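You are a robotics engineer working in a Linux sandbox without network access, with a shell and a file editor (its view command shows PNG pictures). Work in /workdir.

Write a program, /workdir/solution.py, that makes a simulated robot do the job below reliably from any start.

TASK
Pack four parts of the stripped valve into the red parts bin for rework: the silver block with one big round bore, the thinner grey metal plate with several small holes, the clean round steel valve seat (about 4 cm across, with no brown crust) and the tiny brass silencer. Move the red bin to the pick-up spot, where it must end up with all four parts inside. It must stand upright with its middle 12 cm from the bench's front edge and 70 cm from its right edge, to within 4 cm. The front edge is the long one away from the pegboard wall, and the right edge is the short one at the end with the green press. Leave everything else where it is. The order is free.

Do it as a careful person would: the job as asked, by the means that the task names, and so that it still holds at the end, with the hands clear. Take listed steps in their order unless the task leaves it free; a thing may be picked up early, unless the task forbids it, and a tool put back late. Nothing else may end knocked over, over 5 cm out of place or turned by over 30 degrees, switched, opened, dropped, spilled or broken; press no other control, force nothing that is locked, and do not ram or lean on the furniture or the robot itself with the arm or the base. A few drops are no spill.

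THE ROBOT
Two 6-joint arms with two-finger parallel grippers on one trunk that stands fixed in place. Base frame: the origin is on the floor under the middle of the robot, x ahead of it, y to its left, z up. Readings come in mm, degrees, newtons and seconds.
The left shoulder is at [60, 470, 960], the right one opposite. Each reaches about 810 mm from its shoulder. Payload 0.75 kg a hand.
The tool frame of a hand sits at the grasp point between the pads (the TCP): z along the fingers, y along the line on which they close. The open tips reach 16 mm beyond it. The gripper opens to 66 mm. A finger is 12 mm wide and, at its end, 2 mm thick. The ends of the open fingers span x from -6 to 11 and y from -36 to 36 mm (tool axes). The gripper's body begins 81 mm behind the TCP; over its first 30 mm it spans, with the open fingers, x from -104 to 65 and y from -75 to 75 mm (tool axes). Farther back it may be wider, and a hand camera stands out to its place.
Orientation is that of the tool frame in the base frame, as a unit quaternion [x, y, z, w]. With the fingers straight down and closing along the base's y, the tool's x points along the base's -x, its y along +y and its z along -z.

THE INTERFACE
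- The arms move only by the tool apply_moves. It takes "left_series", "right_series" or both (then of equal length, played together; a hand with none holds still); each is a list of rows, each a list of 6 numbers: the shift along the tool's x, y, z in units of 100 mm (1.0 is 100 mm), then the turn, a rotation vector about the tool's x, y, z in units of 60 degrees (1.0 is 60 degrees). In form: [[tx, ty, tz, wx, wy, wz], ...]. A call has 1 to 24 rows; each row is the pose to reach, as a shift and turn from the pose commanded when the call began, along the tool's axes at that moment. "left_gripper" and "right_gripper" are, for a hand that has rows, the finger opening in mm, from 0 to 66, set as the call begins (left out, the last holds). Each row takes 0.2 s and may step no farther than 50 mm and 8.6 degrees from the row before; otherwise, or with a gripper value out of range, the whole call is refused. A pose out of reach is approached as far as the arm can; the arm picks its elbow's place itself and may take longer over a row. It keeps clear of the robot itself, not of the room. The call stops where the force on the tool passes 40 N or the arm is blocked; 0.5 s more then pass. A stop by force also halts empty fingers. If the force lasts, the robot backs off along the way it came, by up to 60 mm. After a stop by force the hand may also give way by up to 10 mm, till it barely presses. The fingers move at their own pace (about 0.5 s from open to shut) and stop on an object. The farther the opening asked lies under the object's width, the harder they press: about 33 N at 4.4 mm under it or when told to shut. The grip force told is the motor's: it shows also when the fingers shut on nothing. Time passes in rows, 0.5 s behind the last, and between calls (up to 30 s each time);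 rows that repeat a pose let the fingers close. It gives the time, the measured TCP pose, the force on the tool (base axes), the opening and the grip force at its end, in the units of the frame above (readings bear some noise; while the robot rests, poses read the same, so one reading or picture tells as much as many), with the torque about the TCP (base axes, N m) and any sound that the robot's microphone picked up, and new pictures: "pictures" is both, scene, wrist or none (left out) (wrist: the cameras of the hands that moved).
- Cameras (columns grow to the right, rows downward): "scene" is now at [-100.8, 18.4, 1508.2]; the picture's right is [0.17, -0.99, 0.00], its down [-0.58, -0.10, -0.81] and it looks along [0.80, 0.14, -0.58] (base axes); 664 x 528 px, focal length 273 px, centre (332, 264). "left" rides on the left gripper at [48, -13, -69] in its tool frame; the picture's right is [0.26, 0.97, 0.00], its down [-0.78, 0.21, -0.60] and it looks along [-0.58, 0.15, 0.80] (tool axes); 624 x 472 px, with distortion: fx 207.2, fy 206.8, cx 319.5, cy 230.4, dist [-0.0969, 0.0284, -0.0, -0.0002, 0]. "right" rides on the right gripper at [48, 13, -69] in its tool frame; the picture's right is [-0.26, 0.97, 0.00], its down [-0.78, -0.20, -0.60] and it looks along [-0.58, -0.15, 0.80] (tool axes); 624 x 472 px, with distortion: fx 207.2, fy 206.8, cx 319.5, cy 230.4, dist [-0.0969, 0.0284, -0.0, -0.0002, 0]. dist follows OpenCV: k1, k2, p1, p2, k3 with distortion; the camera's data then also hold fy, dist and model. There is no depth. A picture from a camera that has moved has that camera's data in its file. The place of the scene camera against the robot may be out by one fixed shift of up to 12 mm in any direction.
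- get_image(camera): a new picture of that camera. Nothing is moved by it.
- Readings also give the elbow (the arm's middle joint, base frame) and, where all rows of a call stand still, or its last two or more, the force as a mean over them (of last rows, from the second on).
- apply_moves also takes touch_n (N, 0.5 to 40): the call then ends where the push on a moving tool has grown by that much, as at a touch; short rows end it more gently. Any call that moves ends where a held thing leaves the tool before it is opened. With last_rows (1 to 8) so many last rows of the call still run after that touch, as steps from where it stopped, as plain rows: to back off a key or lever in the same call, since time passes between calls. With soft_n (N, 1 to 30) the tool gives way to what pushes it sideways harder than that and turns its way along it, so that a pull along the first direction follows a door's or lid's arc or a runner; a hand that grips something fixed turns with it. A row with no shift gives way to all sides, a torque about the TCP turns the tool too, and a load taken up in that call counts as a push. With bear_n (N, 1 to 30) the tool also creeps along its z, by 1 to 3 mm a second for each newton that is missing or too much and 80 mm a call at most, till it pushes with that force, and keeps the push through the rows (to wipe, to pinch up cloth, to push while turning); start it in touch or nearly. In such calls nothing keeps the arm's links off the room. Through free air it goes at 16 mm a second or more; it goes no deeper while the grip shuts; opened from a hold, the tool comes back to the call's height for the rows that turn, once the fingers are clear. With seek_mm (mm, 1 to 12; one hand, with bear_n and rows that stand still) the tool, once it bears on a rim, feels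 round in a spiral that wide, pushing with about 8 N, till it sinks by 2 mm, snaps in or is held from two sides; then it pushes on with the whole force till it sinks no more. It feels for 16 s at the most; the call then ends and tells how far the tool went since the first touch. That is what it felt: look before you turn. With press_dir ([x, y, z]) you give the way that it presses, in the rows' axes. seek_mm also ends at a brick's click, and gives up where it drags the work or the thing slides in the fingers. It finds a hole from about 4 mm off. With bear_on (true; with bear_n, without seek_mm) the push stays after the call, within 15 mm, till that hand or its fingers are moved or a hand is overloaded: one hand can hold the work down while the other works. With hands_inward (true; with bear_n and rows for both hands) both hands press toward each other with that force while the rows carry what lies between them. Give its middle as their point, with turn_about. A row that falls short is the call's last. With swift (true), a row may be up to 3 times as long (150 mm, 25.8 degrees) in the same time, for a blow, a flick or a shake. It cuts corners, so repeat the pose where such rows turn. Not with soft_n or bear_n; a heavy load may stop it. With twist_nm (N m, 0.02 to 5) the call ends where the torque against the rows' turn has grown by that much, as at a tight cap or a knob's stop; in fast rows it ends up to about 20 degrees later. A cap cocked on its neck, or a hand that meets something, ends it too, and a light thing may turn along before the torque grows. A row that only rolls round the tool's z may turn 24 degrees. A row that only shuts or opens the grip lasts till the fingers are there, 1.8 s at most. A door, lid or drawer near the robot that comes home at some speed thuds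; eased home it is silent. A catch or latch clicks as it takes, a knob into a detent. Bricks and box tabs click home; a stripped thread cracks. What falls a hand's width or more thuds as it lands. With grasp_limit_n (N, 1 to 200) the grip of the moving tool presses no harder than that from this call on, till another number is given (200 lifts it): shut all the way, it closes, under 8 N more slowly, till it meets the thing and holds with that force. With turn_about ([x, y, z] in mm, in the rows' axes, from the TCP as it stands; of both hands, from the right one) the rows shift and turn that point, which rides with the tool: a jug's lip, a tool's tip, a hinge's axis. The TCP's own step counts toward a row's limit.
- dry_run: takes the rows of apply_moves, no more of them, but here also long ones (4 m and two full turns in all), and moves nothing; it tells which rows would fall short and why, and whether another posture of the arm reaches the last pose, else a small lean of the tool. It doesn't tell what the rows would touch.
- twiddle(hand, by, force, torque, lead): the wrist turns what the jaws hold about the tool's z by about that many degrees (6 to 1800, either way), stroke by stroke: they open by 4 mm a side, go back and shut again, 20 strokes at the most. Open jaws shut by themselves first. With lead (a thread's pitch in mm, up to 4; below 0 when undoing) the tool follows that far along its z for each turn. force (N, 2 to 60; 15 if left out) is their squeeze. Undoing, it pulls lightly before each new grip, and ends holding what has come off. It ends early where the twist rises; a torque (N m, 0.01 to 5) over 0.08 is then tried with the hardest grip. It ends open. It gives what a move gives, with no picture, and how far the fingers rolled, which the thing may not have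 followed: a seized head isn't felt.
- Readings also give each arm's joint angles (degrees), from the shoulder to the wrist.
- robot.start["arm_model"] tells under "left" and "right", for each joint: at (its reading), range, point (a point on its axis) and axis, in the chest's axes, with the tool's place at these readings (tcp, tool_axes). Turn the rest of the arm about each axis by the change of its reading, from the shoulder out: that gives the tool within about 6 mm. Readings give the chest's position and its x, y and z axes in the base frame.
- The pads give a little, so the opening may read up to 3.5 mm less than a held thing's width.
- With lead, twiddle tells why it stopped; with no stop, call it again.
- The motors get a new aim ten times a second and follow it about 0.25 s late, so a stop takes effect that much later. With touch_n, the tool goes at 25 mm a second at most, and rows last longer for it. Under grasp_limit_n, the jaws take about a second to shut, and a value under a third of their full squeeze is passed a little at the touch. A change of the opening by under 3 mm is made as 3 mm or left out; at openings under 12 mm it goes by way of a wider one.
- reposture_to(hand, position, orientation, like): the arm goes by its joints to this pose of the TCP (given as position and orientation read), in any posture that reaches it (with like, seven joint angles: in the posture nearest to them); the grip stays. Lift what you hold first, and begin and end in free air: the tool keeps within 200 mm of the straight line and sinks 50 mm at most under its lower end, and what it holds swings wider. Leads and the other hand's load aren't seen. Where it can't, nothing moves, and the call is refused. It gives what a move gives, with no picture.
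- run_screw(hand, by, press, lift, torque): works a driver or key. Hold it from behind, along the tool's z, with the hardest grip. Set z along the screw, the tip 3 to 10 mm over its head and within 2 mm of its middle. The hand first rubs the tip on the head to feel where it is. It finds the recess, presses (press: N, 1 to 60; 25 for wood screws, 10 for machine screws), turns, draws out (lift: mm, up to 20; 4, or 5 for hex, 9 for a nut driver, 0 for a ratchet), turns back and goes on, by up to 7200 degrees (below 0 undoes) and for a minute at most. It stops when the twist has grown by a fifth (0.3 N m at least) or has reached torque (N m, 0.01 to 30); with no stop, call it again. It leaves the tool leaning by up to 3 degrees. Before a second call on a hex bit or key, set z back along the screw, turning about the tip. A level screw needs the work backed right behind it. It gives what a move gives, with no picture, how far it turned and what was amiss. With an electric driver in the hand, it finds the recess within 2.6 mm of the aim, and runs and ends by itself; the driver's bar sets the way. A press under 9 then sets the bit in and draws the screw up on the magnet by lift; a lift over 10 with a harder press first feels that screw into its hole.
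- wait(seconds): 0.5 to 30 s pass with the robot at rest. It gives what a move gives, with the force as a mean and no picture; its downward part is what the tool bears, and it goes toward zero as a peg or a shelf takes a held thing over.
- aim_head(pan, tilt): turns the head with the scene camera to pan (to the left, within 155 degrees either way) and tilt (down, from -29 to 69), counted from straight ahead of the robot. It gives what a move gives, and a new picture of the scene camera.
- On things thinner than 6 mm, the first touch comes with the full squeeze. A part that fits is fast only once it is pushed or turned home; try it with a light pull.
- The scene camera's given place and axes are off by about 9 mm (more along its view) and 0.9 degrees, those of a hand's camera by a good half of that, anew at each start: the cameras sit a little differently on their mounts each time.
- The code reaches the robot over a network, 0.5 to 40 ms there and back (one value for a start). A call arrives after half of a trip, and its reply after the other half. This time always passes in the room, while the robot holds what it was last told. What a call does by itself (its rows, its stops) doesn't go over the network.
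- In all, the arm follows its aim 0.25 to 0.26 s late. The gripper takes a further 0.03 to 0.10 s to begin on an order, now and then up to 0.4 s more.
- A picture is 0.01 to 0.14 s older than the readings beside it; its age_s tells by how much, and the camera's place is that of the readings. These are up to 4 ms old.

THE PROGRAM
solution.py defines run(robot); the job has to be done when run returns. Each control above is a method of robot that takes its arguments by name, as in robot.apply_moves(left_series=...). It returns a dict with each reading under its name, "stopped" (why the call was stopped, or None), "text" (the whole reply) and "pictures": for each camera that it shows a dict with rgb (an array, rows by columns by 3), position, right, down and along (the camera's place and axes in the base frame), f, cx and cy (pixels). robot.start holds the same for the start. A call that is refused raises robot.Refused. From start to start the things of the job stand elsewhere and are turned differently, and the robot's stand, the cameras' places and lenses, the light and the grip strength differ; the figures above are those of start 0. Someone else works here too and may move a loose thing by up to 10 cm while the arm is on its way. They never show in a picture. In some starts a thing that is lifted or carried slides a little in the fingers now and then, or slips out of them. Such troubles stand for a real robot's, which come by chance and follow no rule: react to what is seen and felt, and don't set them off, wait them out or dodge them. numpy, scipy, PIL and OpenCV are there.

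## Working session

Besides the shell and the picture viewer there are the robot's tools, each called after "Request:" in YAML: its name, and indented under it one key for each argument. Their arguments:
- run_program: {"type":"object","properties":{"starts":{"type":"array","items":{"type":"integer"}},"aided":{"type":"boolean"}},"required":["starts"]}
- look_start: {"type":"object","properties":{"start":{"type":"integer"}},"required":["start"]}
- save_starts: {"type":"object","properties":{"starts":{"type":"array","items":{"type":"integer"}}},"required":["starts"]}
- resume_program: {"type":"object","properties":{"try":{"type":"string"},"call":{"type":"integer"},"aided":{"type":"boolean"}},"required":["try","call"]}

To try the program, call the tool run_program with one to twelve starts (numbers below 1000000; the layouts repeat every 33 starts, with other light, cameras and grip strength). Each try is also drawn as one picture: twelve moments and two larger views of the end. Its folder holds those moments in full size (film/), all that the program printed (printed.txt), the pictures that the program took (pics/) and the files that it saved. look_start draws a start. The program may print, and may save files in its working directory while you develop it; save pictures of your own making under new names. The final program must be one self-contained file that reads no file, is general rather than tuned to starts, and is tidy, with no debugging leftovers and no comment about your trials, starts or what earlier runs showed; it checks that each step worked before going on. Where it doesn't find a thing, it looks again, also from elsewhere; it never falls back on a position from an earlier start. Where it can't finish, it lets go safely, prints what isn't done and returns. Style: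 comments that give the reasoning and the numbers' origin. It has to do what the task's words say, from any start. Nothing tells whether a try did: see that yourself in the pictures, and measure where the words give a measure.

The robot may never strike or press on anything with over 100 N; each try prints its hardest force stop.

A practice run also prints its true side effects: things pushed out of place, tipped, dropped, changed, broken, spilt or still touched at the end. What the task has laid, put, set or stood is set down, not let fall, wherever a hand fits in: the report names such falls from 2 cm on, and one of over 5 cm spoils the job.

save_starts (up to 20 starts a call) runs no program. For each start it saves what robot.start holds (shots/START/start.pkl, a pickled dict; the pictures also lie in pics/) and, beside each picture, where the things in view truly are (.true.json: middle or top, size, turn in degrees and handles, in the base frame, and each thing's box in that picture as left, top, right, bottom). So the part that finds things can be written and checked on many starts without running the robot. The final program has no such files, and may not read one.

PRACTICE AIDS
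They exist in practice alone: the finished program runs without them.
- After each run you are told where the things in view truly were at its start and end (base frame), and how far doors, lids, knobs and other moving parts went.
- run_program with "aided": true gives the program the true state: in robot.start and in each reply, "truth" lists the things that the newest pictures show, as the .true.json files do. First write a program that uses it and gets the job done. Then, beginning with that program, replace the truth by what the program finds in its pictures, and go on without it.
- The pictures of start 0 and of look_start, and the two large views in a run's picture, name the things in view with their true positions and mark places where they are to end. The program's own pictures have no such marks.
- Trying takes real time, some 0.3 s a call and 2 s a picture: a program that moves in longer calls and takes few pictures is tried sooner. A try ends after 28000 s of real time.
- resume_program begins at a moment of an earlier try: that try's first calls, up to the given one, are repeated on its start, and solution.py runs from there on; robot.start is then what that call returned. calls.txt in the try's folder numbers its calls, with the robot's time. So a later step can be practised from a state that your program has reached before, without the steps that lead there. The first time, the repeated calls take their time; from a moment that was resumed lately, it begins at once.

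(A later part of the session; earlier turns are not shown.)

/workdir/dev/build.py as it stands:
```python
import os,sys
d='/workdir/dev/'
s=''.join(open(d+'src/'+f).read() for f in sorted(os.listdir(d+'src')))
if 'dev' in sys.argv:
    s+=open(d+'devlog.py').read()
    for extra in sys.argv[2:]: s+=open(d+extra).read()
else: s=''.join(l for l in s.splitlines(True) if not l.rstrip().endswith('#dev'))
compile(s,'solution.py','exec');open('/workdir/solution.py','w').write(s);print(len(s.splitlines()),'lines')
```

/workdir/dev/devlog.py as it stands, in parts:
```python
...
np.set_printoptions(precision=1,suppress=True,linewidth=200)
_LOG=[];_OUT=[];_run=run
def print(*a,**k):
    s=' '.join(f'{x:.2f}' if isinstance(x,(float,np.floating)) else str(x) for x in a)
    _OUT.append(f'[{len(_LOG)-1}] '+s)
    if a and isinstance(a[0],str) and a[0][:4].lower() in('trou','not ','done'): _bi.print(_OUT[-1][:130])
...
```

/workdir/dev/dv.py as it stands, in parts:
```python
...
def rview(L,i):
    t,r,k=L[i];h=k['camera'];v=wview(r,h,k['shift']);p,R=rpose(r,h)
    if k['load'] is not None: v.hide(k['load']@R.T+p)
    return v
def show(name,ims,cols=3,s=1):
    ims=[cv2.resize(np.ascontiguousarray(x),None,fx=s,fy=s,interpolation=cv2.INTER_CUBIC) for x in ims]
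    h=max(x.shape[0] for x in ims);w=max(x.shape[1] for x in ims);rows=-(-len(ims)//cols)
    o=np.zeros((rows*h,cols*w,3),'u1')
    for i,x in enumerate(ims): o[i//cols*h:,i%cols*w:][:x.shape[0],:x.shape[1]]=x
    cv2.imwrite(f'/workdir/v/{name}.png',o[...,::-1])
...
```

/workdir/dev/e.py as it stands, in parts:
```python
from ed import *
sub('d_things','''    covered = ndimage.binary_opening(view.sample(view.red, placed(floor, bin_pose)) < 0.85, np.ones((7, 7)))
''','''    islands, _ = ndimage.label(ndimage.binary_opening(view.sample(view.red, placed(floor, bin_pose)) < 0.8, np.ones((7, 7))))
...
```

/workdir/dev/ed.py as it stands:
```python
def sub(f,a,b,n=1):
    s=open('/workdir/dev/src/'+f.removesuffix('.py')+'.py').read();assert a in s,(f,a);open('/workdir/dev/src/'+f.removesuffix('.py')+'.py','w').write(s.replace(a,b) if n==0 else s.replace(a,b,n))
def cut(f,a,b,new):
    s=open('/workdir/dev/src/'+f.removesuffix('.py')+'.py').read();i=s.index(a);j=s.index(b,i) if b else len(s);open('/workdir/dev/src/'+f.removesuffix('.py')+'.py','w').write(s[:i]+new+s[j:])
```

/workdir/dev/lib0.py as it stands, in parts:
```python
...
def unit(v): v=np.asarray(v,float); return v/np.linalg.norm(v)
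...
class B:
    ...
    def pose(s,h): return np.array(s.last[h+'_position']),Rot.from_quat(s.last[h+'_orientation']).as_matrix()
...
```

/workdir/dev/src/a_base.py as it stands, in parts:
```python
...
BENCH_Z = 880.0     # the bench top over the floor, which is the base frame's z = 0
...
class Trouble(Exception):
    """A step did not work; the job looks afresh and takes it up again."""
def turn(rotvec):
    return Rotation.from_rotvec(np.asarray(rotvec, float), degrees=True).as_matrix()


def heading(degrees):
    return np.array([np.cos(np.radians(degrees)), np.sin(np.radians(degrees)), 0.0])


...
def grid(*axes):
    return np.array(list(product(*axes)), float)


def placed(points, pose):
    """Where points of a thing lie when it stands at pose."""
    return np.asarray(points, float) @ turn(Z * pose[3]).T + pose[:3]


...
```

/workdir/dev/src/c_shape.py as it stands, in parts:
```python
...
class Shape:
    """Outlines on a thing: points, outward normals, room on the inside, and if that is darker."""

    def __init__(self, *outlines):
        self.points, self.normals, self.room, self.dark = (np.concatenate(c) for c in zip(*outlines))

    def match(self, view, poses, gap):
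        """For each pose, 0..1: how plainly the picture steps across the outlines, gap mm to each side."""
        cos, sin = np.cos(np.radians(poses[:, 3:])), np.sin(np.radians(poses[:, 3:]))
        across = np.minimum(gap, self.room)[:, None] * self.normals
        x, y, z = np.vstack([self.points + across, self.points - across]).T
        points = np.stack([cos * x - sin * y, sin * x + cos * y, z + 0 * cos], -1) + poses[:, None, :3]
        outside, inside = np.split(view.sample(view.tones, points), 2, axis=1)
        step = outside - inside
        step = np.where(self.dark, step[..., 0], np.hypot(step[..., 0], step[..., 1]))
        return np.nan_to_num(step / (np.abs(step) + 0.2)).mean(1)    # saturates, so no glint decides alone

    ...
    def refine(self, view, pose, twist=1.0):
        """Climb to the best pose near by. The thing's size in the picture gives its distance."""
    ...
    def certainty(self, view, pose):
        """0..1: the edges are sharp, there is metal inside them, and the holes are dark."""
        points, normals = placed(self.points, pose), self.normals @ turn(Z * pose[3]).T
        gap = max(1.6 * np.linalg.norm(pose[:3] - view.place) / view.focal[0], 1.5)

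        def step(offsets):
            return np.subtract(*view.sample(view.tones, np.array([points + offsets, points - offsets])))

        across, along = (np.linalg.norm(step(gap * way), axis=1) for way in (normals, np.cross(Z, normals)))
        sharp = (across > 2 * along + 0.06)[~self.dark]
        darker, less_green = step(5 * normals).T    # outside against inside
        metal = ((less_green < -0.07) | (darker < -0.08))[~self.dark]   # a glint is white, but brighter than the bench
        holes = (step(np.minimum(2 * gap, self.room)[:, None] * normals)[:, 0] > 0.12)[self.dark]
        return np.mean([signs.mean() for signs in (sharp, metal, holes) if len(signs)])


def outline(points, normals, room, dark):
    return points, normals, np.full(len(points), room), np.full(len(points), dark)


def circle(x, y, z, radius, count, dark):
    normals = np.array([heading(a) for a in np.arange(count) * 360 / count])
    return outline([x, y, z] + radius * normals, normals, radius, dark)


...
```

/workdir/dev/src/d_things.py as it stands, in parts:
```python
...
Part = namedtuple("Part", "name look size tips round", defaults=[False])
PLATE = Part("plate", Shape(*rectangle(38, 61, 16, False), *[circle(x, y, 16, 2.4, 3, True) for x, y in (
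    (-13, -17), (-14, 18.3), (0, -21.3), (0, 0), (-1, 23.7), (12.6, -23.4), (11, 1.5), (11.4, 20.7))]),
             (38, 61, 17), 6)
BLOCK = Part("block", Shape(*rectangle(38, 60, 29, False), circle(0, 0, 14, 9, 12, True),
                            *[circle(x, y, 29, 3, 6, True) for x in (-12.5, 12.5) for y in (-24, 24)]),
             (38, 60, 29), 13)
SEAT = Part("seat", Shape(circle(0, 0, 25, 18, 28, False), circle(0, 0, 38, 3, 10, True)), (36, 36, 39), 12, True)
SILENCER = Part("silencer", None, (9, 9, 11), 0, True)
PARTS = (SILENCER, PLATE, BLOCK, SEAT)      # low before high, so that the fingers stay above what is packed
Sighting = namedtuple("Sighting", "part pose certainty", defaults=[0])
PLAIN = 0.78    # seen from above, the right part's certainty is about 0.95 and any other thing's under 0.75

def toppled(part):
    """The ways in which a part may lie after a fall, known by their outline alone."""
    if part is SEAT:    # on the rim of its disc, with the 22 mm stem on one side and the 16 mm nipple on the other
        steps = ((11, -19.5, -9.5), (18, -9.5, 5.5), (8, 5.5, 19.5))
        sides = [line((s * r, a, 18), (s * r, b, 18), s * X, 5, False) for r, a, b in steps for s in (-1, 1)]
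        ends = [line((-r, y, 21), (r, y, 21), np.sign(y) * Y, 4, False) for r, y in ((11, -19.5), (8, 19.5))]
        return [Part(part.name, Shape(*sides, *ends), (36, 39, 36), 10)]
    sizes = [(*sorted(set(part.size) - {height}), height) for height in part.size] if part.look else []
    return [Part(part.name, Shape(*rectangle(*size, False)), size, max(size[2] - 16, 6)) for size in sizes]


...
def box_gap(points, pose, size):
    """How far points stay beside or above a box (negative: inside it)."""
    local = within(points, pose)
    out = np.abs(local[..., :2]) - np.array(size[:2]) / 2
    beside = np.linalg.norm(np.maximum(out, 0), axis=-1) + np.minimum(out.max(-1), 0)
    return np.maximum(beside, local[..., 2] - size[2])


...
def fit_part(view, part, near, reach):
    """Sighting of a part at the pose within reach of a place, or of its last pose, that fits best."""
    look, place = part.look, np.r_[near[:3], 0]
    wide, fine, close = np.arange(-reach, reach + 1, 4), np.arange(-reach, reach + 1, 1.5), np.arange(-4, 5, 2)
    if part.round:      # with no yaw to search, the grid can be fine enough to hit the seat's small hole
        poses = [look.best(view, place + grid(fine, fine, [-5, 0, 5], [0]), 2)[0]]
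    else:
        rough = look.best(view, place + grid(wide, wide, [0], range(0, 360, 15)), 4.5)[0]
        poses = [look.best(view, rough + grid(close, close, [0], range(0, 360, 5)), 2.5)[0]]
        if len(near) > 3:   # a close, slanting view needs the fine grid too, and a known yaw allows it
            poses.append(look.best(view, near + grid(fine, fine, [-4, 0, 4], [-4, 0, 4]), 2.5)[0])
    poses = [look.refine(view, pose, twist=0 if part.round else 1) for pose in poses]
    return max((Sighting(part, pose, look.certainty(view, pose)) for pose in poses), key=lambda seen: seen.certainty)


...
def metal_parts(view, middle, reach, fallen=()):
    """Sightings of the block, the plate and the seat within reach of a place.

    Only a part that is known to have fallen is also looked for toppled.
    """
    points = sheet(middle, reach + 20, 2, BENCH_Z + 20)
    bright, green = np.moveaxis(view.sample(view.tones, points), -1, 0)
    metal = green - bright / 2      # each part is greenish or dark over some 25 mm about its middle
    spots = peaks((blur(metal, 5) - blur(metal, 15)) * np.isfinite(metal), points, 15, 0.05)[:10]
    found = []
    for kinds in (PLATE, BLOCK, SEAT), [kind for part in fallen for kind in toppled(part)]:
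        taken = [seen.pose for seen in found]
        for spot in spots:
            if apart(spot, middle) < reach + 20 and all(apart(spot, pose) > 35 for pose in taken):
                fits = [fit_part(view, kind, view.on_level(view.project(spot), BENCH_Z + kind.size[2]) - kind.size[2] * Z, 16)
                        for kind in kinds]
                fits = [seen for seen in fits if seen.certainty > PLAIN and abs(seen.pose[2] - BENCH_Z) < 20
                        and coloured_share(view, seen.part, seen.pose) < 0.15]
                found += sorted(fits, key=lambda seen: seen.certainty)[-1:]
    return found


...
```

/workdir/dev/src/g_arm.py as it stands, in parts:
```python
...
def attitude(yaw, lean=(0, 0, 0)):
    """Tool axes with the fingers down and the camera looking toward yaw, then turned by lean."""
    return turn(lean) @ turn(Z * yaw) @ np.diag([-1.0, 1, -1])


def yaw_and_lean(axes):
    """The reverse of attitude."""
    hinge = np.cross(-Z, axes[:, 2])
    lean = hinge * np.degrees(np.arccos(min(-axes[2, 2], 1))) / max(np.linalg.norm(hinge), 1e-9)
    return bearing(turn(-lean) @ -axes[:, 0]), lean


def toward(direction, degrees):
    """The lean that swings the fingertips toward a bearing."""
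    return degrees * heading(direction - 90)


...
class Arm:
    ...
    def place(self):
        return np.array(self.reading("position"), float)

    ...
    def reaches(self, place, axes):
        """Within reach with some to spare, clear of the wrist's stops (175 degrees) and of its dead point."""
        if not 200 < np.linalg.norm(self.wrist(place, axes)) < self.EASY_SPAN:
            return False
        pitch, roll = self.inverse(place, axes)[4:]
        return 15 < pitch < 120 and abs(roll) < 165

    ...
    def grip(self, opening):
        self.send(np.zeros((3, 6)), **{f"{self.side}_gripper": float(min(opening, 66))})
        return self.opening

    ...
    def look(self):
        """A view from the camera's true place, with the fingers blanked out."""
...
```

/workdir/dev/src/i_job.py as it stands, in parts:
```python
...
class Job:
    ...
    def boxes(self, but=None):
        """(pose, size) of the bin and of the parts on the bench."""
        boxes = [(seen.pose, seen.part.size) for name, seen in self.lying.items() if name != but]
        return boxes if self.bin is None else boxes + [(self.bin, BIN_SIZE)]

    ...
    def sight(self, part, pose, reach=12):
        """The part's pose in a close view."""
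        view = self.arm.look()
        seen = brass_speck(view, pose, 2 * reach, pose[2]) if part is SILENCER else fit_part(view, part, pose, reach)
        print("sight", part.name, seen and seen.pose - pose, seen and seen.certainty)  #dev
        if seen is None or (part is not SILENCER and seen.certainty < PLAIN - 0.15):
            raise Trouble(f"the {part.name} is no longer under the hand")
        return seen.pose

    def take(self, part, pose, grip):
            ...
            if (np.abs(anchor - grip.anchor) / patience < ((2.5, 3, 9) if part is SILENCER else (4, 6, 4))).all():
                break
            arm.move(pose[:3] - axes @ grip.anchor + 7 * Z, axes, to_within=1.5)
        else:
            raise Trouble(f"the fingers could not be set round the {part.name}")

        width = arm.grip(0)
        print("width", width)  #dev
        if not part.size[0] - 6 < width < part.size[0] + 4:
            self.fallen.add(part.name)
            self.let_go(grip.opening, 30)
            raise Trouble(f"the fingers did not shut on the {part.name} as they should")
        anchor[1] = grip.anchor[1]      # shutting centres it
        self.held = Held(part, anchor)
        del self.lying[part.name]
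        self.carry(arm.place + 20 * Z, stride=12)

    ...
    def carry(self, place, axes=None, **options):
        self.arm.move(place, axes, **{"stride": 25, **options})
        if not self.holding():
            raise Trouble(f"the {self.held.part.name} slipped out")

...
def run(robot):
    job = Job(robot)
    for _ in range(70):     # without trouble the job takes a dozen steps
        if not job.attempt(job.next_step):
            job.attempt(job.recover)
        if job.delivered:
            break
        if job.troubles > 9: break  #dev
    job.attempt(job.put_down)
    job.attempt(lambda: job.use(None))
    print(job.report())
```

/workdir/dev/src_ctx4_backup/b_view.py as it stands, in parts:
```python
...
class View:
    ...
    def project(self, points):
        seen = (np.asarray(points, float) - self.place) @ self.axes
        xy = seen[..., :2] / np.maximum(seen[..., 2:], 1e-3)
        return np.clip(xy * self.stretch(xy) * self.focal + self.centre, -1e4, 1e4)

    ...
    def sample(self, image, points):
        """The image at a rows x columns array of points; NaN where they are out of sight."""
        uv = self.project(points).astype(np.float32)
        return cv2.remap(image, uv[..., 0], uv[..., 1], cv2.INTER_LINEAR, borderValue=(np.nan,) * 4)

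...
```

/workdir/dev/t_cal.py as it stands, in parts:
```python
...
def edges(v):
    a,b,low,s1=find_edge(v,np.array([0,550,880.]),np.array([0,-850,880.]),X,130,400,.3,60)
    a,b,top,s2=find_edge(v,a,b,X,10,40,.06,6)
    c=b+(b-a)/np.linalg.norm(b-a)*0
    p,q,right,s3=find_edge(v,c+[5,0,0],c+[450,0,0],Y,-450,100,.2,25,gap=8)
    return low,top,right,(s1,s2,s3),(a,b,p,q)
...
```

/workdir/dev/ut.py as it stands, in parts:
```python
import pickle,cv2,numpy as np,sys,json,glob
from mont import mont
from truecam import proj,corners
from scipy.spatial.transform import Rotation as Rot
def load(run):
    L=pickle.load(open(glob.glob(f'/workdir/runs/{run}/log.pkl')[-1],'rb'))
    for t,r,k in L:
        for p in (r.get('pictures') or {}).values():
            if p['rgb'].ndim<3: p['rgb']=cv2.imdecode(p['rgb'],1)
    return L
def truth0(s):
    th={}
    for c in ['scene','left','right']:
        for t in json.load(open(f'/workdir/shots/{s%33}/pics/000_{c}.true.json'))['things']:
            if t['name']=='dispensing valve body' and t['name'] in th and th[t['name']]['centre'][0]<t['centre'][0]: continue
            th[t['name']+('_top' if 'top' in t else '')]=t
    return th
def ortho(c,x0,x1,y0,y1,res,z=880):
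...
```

View /workdir/v/a.png

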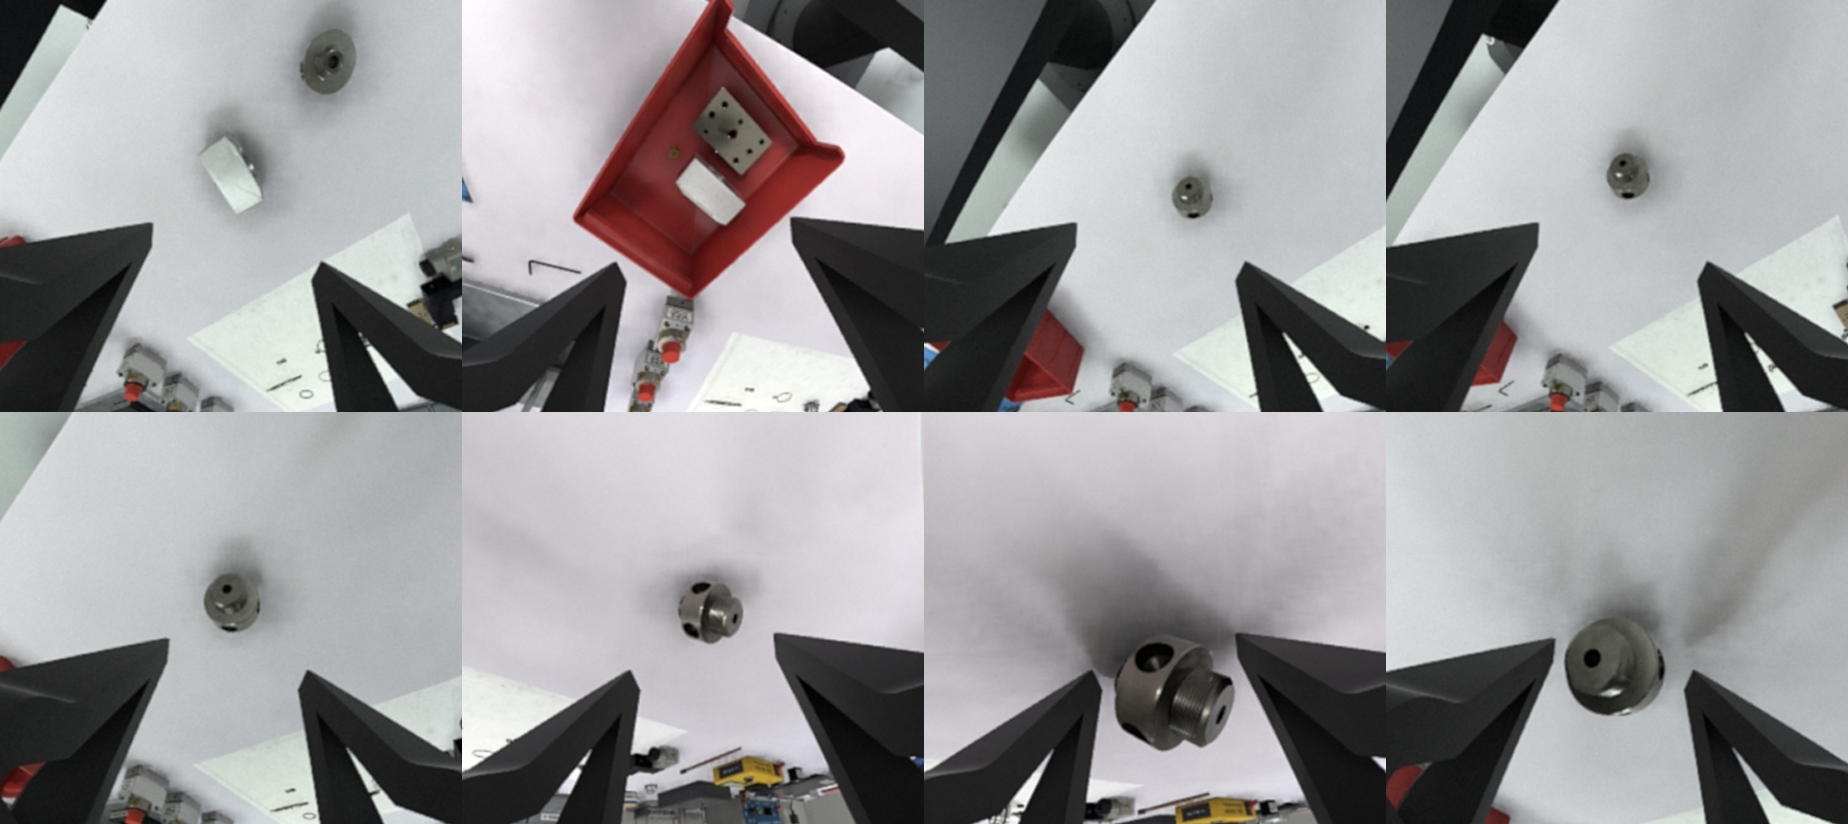

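```bash
cd /workdir/dev; python - <<'E'
from ed import *
cut('c_shape','    def match(self, view, poses, gap):','        step = np.where','''    def at(self, eye, poses):
        """The points and their normals for each of the poses."""
        rotations = turn(poses[:, 3:] * Z).transpose(0, 2, 1)
        return self.points @ rotations + poses[:, None, :3], self.normals @ rotations

    def match(self, view, poses, gap):
        """For each pose, 0..1: how plainly the picture steps across the outlines, gap mm to each side."""
        points, normals = self.at(view.place, poses)
        across = np.minimum(gap, self.room)[:, None] * normals
        step = view.sample(view.tones, points + across) - view.sample(view.tones, points - across)
''')
sub('c_shape','''        points, normals = placed(self.points, pose), self.normals @ turn(Z * pose[3]).T
''','''        (points,), (normals,) = self.at(view.place, pose[None])
''')
sub('c_shape','''def outline(points, normals, room, dark):''','''class Turned(Shape):
    """The silhouette of a lathe-turned thing that rests with its axis tilted toward its own y.

    rims: (place along the axis, radius) of its edges. In each direction across the line of sight,
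    the silhouette runs through the point of a rim that sticks out farthest.
    """

    def __init__(self, rims, tilt):
        self.along, self.radii = np.transpose(rims)
        self.axis = turn(X * -tilt) @ Z
        self.middle = Z * max(self.radii * self.axis[1] - self.along * self.axis[2])
        super().__init__(circle(*self.middle, self.radii.max(), 36, False))

    def at(self, eye, poses):
        middles, axes = poses[:, None, :3] + self.middle, (turn(poses[:, 3:] * Z) @ self.axis)[:, None]
        sight = unit(middles - eye)
        normals = unit(np.cross(sight, self.normals))
        lengthwise = (normals * axes).sum(-1, keepdims=True)
        radial = normals - lengthwise * axes
        rim = np.argmax(self.along * lengthwise + self.radii * np.linalg.norm(radial, axis=-1, keepdims=True), -1)
        return middles + self.along[rim, None] * axes + self.radii[rim, None] * unit(radial), normals


def outline(points, normals, room, dark):''')
sub('a_base','''def heading(degrees):''','''def unit(vectors):
    return vectors / np.maximum(np.linalg.norm(vectors, axis=-1, keepdims=True), 1e-9)


def heading(degrees):''')
E
cat > t_turn.py <<'E'
from dv import *
def draw(v,look,pose,s=3,w=130):
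    c=v.project(pose[:3]+[0,0,19]).astype(int);im=cv2.resize(cv2.getRectSubPix(v.rgb.astype('u1'),(w,w),(c[0]+.5,c[1]+.5)),None,fx=s,fy=s,interpolation=cv2.INTER_CUBIC)
    for u in v.project(look.at(v.place,pose[None])[0][0]): cv2.circle(im,tuple(((u-c+w/2-.5)*s).astype(int)),2,(0,255,0),-1)
    return im
if __name__=='__main__':
    L=load('019_start31');ii=[447,451,476,482,495,510,523,552,566]
    V=[rview(L,i) for i in ii]
    def mk(x): return [(x[0],x[1]),(x[2],18),(-x[2],18),(x[3],x[4])]
    x=np.array([-18,11,8,21,7.])
    P=[]
    for v in V:
        best=max(((t,fit_part(v,Part('seat',Turned(mk(x),t),(36,40,38),12),np.array([376,72,880.]),16)) for t in (115,126,135)),key=lambda a:a[1].part.look.match(v,a[1].pose[None],1)[0])
        print(best[0],best[1].pose,round(best[1].certainty,2));P.append(best[1].pose)
    def score(y):
        k=Turned(mk(y),y[5]);return np.mean([k.match(v,k.refine(v,p)[None],.7*np.linalg.norm(p[:3]-v.place)/200+.3)[0] for v,p in zip(V,P)])
    y=np.r_[x,126]
    for it in range(3):
        for j in range(6):
            y=max((y+np.eye(6)[j]*d*(3 if j==5 else 1) for d in (-2,-1,-.5,0,.5,1,2)),key=score)
        k=Turned(mk(y),y[5]);P=[k.refine(v,p) for v,p in zip(V,P)];print(y,score(y))
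    show('a',[draw(v,k,p) for v,p in zip(V,P)],5)
E
time python t_turn.py
```

```text
135 [386.1  66.9 864.9 275. ] 0.94
126 [382.9  64.6 872.2 623.6] 0.97
126 [378.1  82.5 872.2 243.4] 0.94
126 [377.   81.5 874.7 599. ] 0.85
135 [379.6  80.3 875.9 612. ] 0.82
126 [378.1  64.1 874.5 616. ] 0.93
135 [372.1  64.  878.3 208.6] 0.88
115 [378.2  63.1 870.2 617.2] 0.99
135 [373.5  61.3 872.7 487. ] 0.92
[-18.5  11.    8.   21.    5.  126. ] 0.7013075
[-18.5  11.    8.   22.    5.  127.5] 0.70375603
[-18.5  11.    8.   22.5   5.  127.5] 0.7027924
real	0m12.573s
user	0m12.576s
sys	0m0.164s
```

View /workdir/v/a.png

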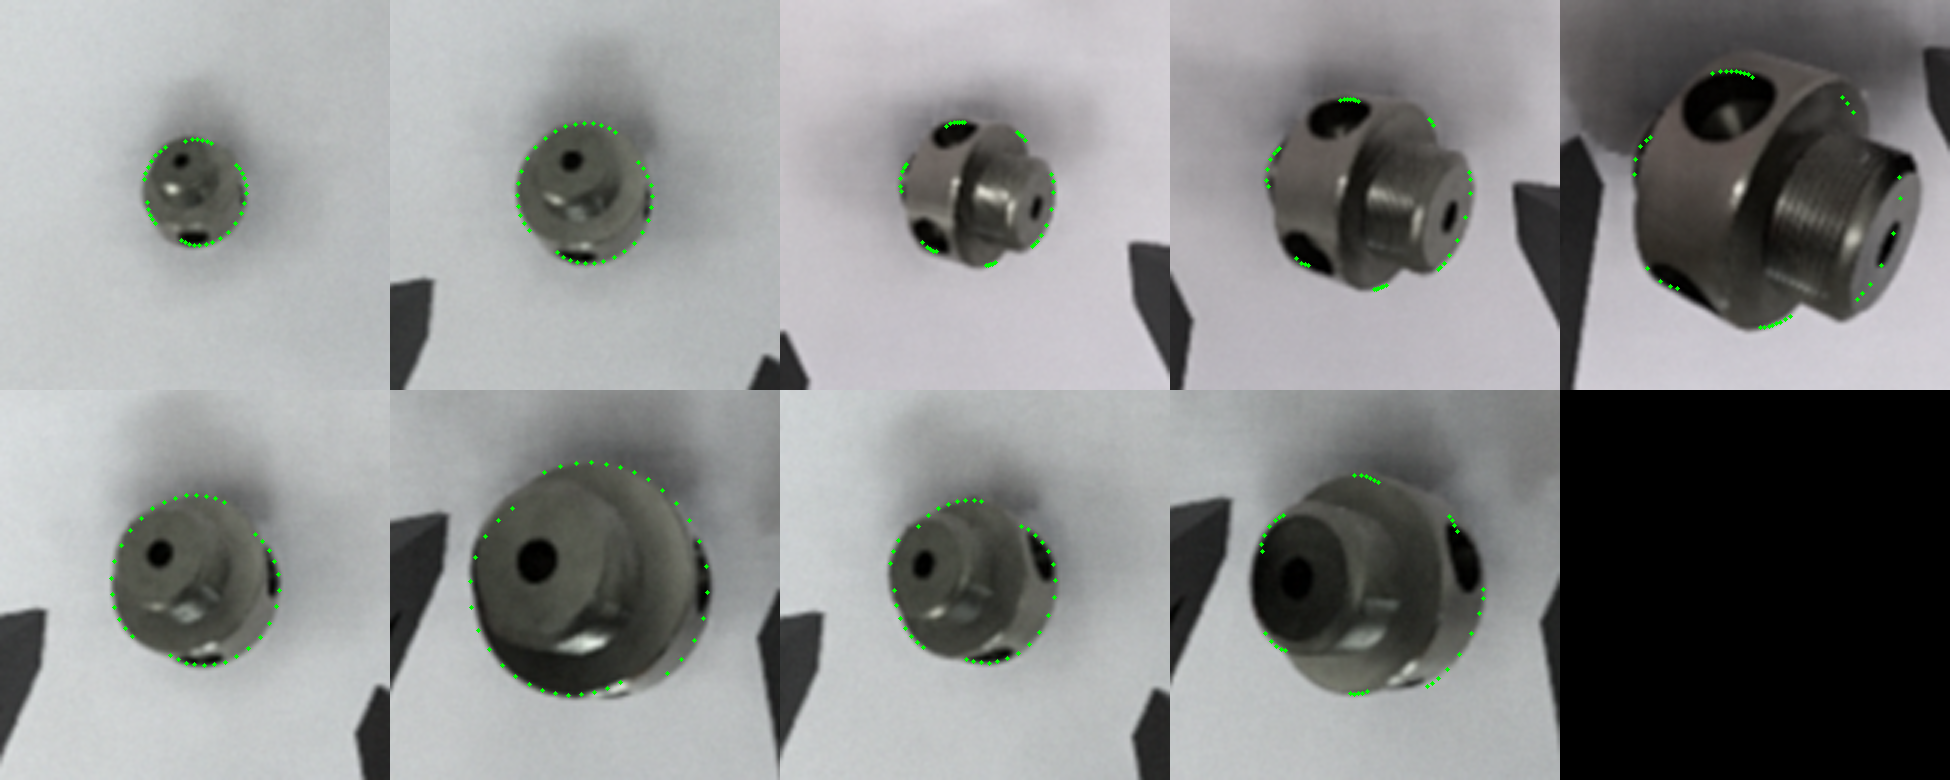

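```bash
cd /workdir/dev; python - <<'E'
from ed import *
cut('c_shape','class Turned(Shape):','def outline(','''class Ball(Shape):
    """The silhouette of something that is roughly round from every side."""
    slack = 3.5

    def __init__(self, radius):
        super().__init__(circle(0, 0, radius, radius, 36, False))
        self.radius = radius

    def at(self, eye, poses):
        middles = poses[:, None, :3] + self.radius * Z
        normals = unit(np.cross(middles - eye, self.normals))
        return middles + self.radius * normals, normals


''')
sub('c_shape','''and if that is darker."""

''','''and if that is darker."""
    slack = 0.0     # how far the true edges may lie from the outlines

''')
sub('c_shape','np.minimum(gap, self.room)[:, None] * normals\n        step = view','np.minimum(max(gap, self.slack), self.room)[:, None] * normals\n        step = view')
sub('c_shape','/ view.focal[0], 1.5)','/ view.focal[0], 1.5, self.slack)')
cut('d_things','def toppled(part):','    sizes = [','''def toppled(part):
    """The ways in which a part may lie after a fall, known by their outline alone."""
    if part is SEAT:    # it rests at any of five tilts, but is 35 to 43 mm across whichever way it is taken
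        return [Part(part.name, Ball(18.5), (38, 38, 38), 12, True)]
''')
sub('d_things','''    for kinds in (PLATE, BLOCK, SEAT), [kind''','''    standing = (PLATE, BLOCK) if SEAT in fallen else (PLATE, BLOCK, SEAT)     # a tilted seat may pass for a standing one
    for kinds in standing, [kind''')
sub('i_job','if not part.size[0] - 6 < width < part.size[0] + 4:','if abs(width - part.size[0]) > 6:')
E
cat > t_ball.py <<'E'
from t_turn import *
B=toppled(SEAT)[0];ims=[]
for run,ii,near in [('019_start31',[437,439,441,443,447,451,476,482,495,510,523,552,566],[376,72,880.]),('019_start31',[409,414,416,428],[380,190,880.]),('018_start17',[384,388],[499,112,880.])]:
    L=load(run)
    for i in ii:
        v=rview(L,i);s=fit_part(v,B,np.array(near),16);print(i,s.pose,round(s.certainty,2),[(x.part.name,x.pose[:3].round().tolist(),round(x.certainty,2)) for x in metal_parts(v,np.array(near),170,[SEAT])] if v.place[2]>1050 else '');ims.append(draw(v,B.look,s.pose,2))
show('a',ims,7)
E
python t_ball.py
```

```text
437 [384.3  69.9 884.    0. ] 0.96 [('seat', [385.0, 70.0, 883.0], np.float64(0.96))]
439 [382.2  70.3 881.2   0. ] 0.85 [('seat', [387.0, 70.0, 876.0], np.float64(0.86))]
441 [381.2  78.4 896.8   0. ] 0.96 [('seat', [381.0, 78.0, 897.0], np.float64(0.96))]
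443 [384.5  66.4 876.2   0. ] 0.96 [('seat', [384.0, 66.0, 878.0], np.float64(0.96))]
447 [384.1  70.2 882.4   0. ] 0.92 [('seat', [384.0, 70.0, 882.0], np.float64(0.9))]
451 [375.1  72.  894.4   0. ] 0.97 [('seat', [375.0, 72.0, 894.0], np.float64(0.97))]
476 [371.5  69.3 888.1   0. ] 0.93 
482 [371.2  69.  886.8   0. ] 0.89 
495 [374.1  76.3 880.9   0. ] 0.74 
510 [372.4  73.4 892.7   0. ] 0.94 
523 [371.   69.6 882.7   0. ] 0.89 
552 [375.9  71.7 886.4   0. ] 0.96 
566 [373.   65.8 875.9   0. ] 0.85 
409 [387.5 192.5 875.7   0. ] 1.0 [('seat', [387.0, 193.0, 876.0], np.float64(1.0))]
414 [380.9 191.9 872.    0. ] 0.74 
416 [377.3 187.9 875.4   0. ] 0.78 
428 [383.8 179.9 872.9   0. ] 0.86 
384 [483.4 120.9 878.7   0. ] 0.5 []
388 [486.7 114.3 884.1   0. ] 0.78 []
```

View /workdir/v/a.png

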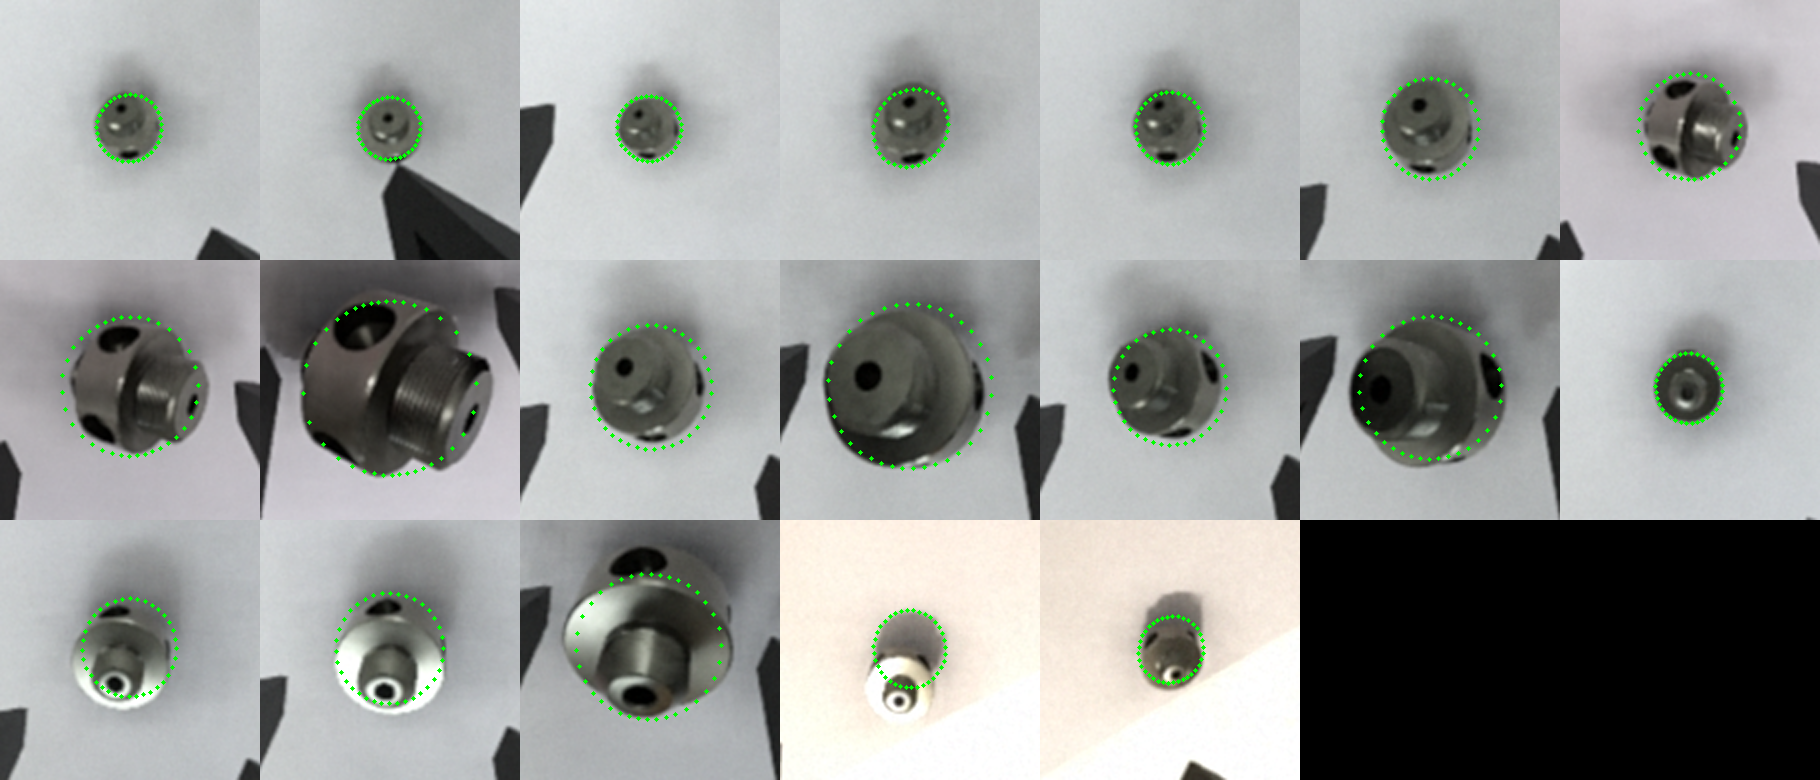

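```bash
cd /workdir/dev; python - <<'E'
from ed import *
sub('d_things','''    standing = (PLATE, BLOCK) if SEAT in fallen else (PLATE, BLOCK, SEAT)     # a tilted seat may pass for a standing one
    for kinds in standing, [kind''','''    for kinds in (PLATE, BLOCK, SEAT), [kind''')
sub('d_things','''    if part is SEAT:    # it rests at any of five tilts, but is 35 to 43 mm across whichever way it is taken
        return [Part(part.name, Ball(18.5), (38, 38, 38), 12, True)]
''','''    if part is SEAT:
        return [TILTED_SEAT]
''')
sub('d_things','''SILENCER = Part(''','''# After a fall the seat rests at any of five tilts, but it is 35 to 43 mm across whichever way it is taken.
TILTED_SEAT = Part("seat", Ball(18.5), (38, 38, 38), 12, True)
SILENCER = Part(''')
sub('d_things','''    if part.round:      # with no yaw''','''    if look.slack:      # so rough an outline doesn't tell the distance, so the height is taken as given
        pose = look.best(view, place + grid(fine, fine, [0], [0]), 2)[0]
        return Sighting(part, pose, look.certainty(view, pose))
    if part.round:      # with no yaw''')
sub('i_job','''        print("sight", part.name''','''        if part is SEAT and part.name in self.fallen and seen.certainty < PLAIN:     # from afar it seemed to stand
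            seen = fit_part(view, TILTED_SEAT, np.r_[pose[:2], BENCH_Z], reach)
        print("sight", part.name''')
sub('i_job','if job.troubles > 9: break  #dev','if job.troubles > LIMIT: break  #dev')
E
sed -i 's/^_LOG=\[\];/LIMIT=9;_LOG=[];/' devlog.py
cat > x_drop.py <<'E'

LIMIT=24
_ho,_pk0=Job.hand_over,Job.pack
def _drop(job,at,z):
    a=job.arm;rng=job.rng
    for _ in range(50):
        ax=turn(toward(rng.uniform(0,360),rng.uniform(25,50)))@attitude(yaw_and_lean(a.axes)[0]);p=np.r_[at[:2],z]
        if a.reaches(p,ax): break
    job.carry(np.r_[a.place[:2],max(z,990)]);job.carry(np.r_[p[:2],max(z,990)],ax);job.carry(p,ax)
    a.grip(66);raise Trouble('DROP '+job.held.part.name)
def _init(job):
    if not hasattr(job,'rng'): job.rng=np.random.default_rng(int(abs(job.bench.corner[0])*1000));job.drops={'seat':2,'block':2,'plate':2,'silencer':1}
def _ho2(job):
    _init(job);n=job.held.part.name
    if job.drops[n]>0:
        job.drops[n]-=1
        c=[job.bench.at(x,y) for x in range(110,170,10) for y in range(950,1200,10)]
        c=max(c,key=lambda s:min(min(box_gap(s,p,z) for p,z in job.boxes()),90)+job.rng.uniform(0,8));_drop(job,c,955)
    _ho(job)
def _pk2(job):
    _init(job);n=job.held.part.name
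    if job.drops[n]>0 and n=='silencer':
        job.drops[n]-=1;_drop(job,job.arm.place,955)
    _pk0(job)
Job.hand_over,Job.pack=_ho2,_pk2
E
python build.py dev x_drop.py
```

```text
1499 lines
```

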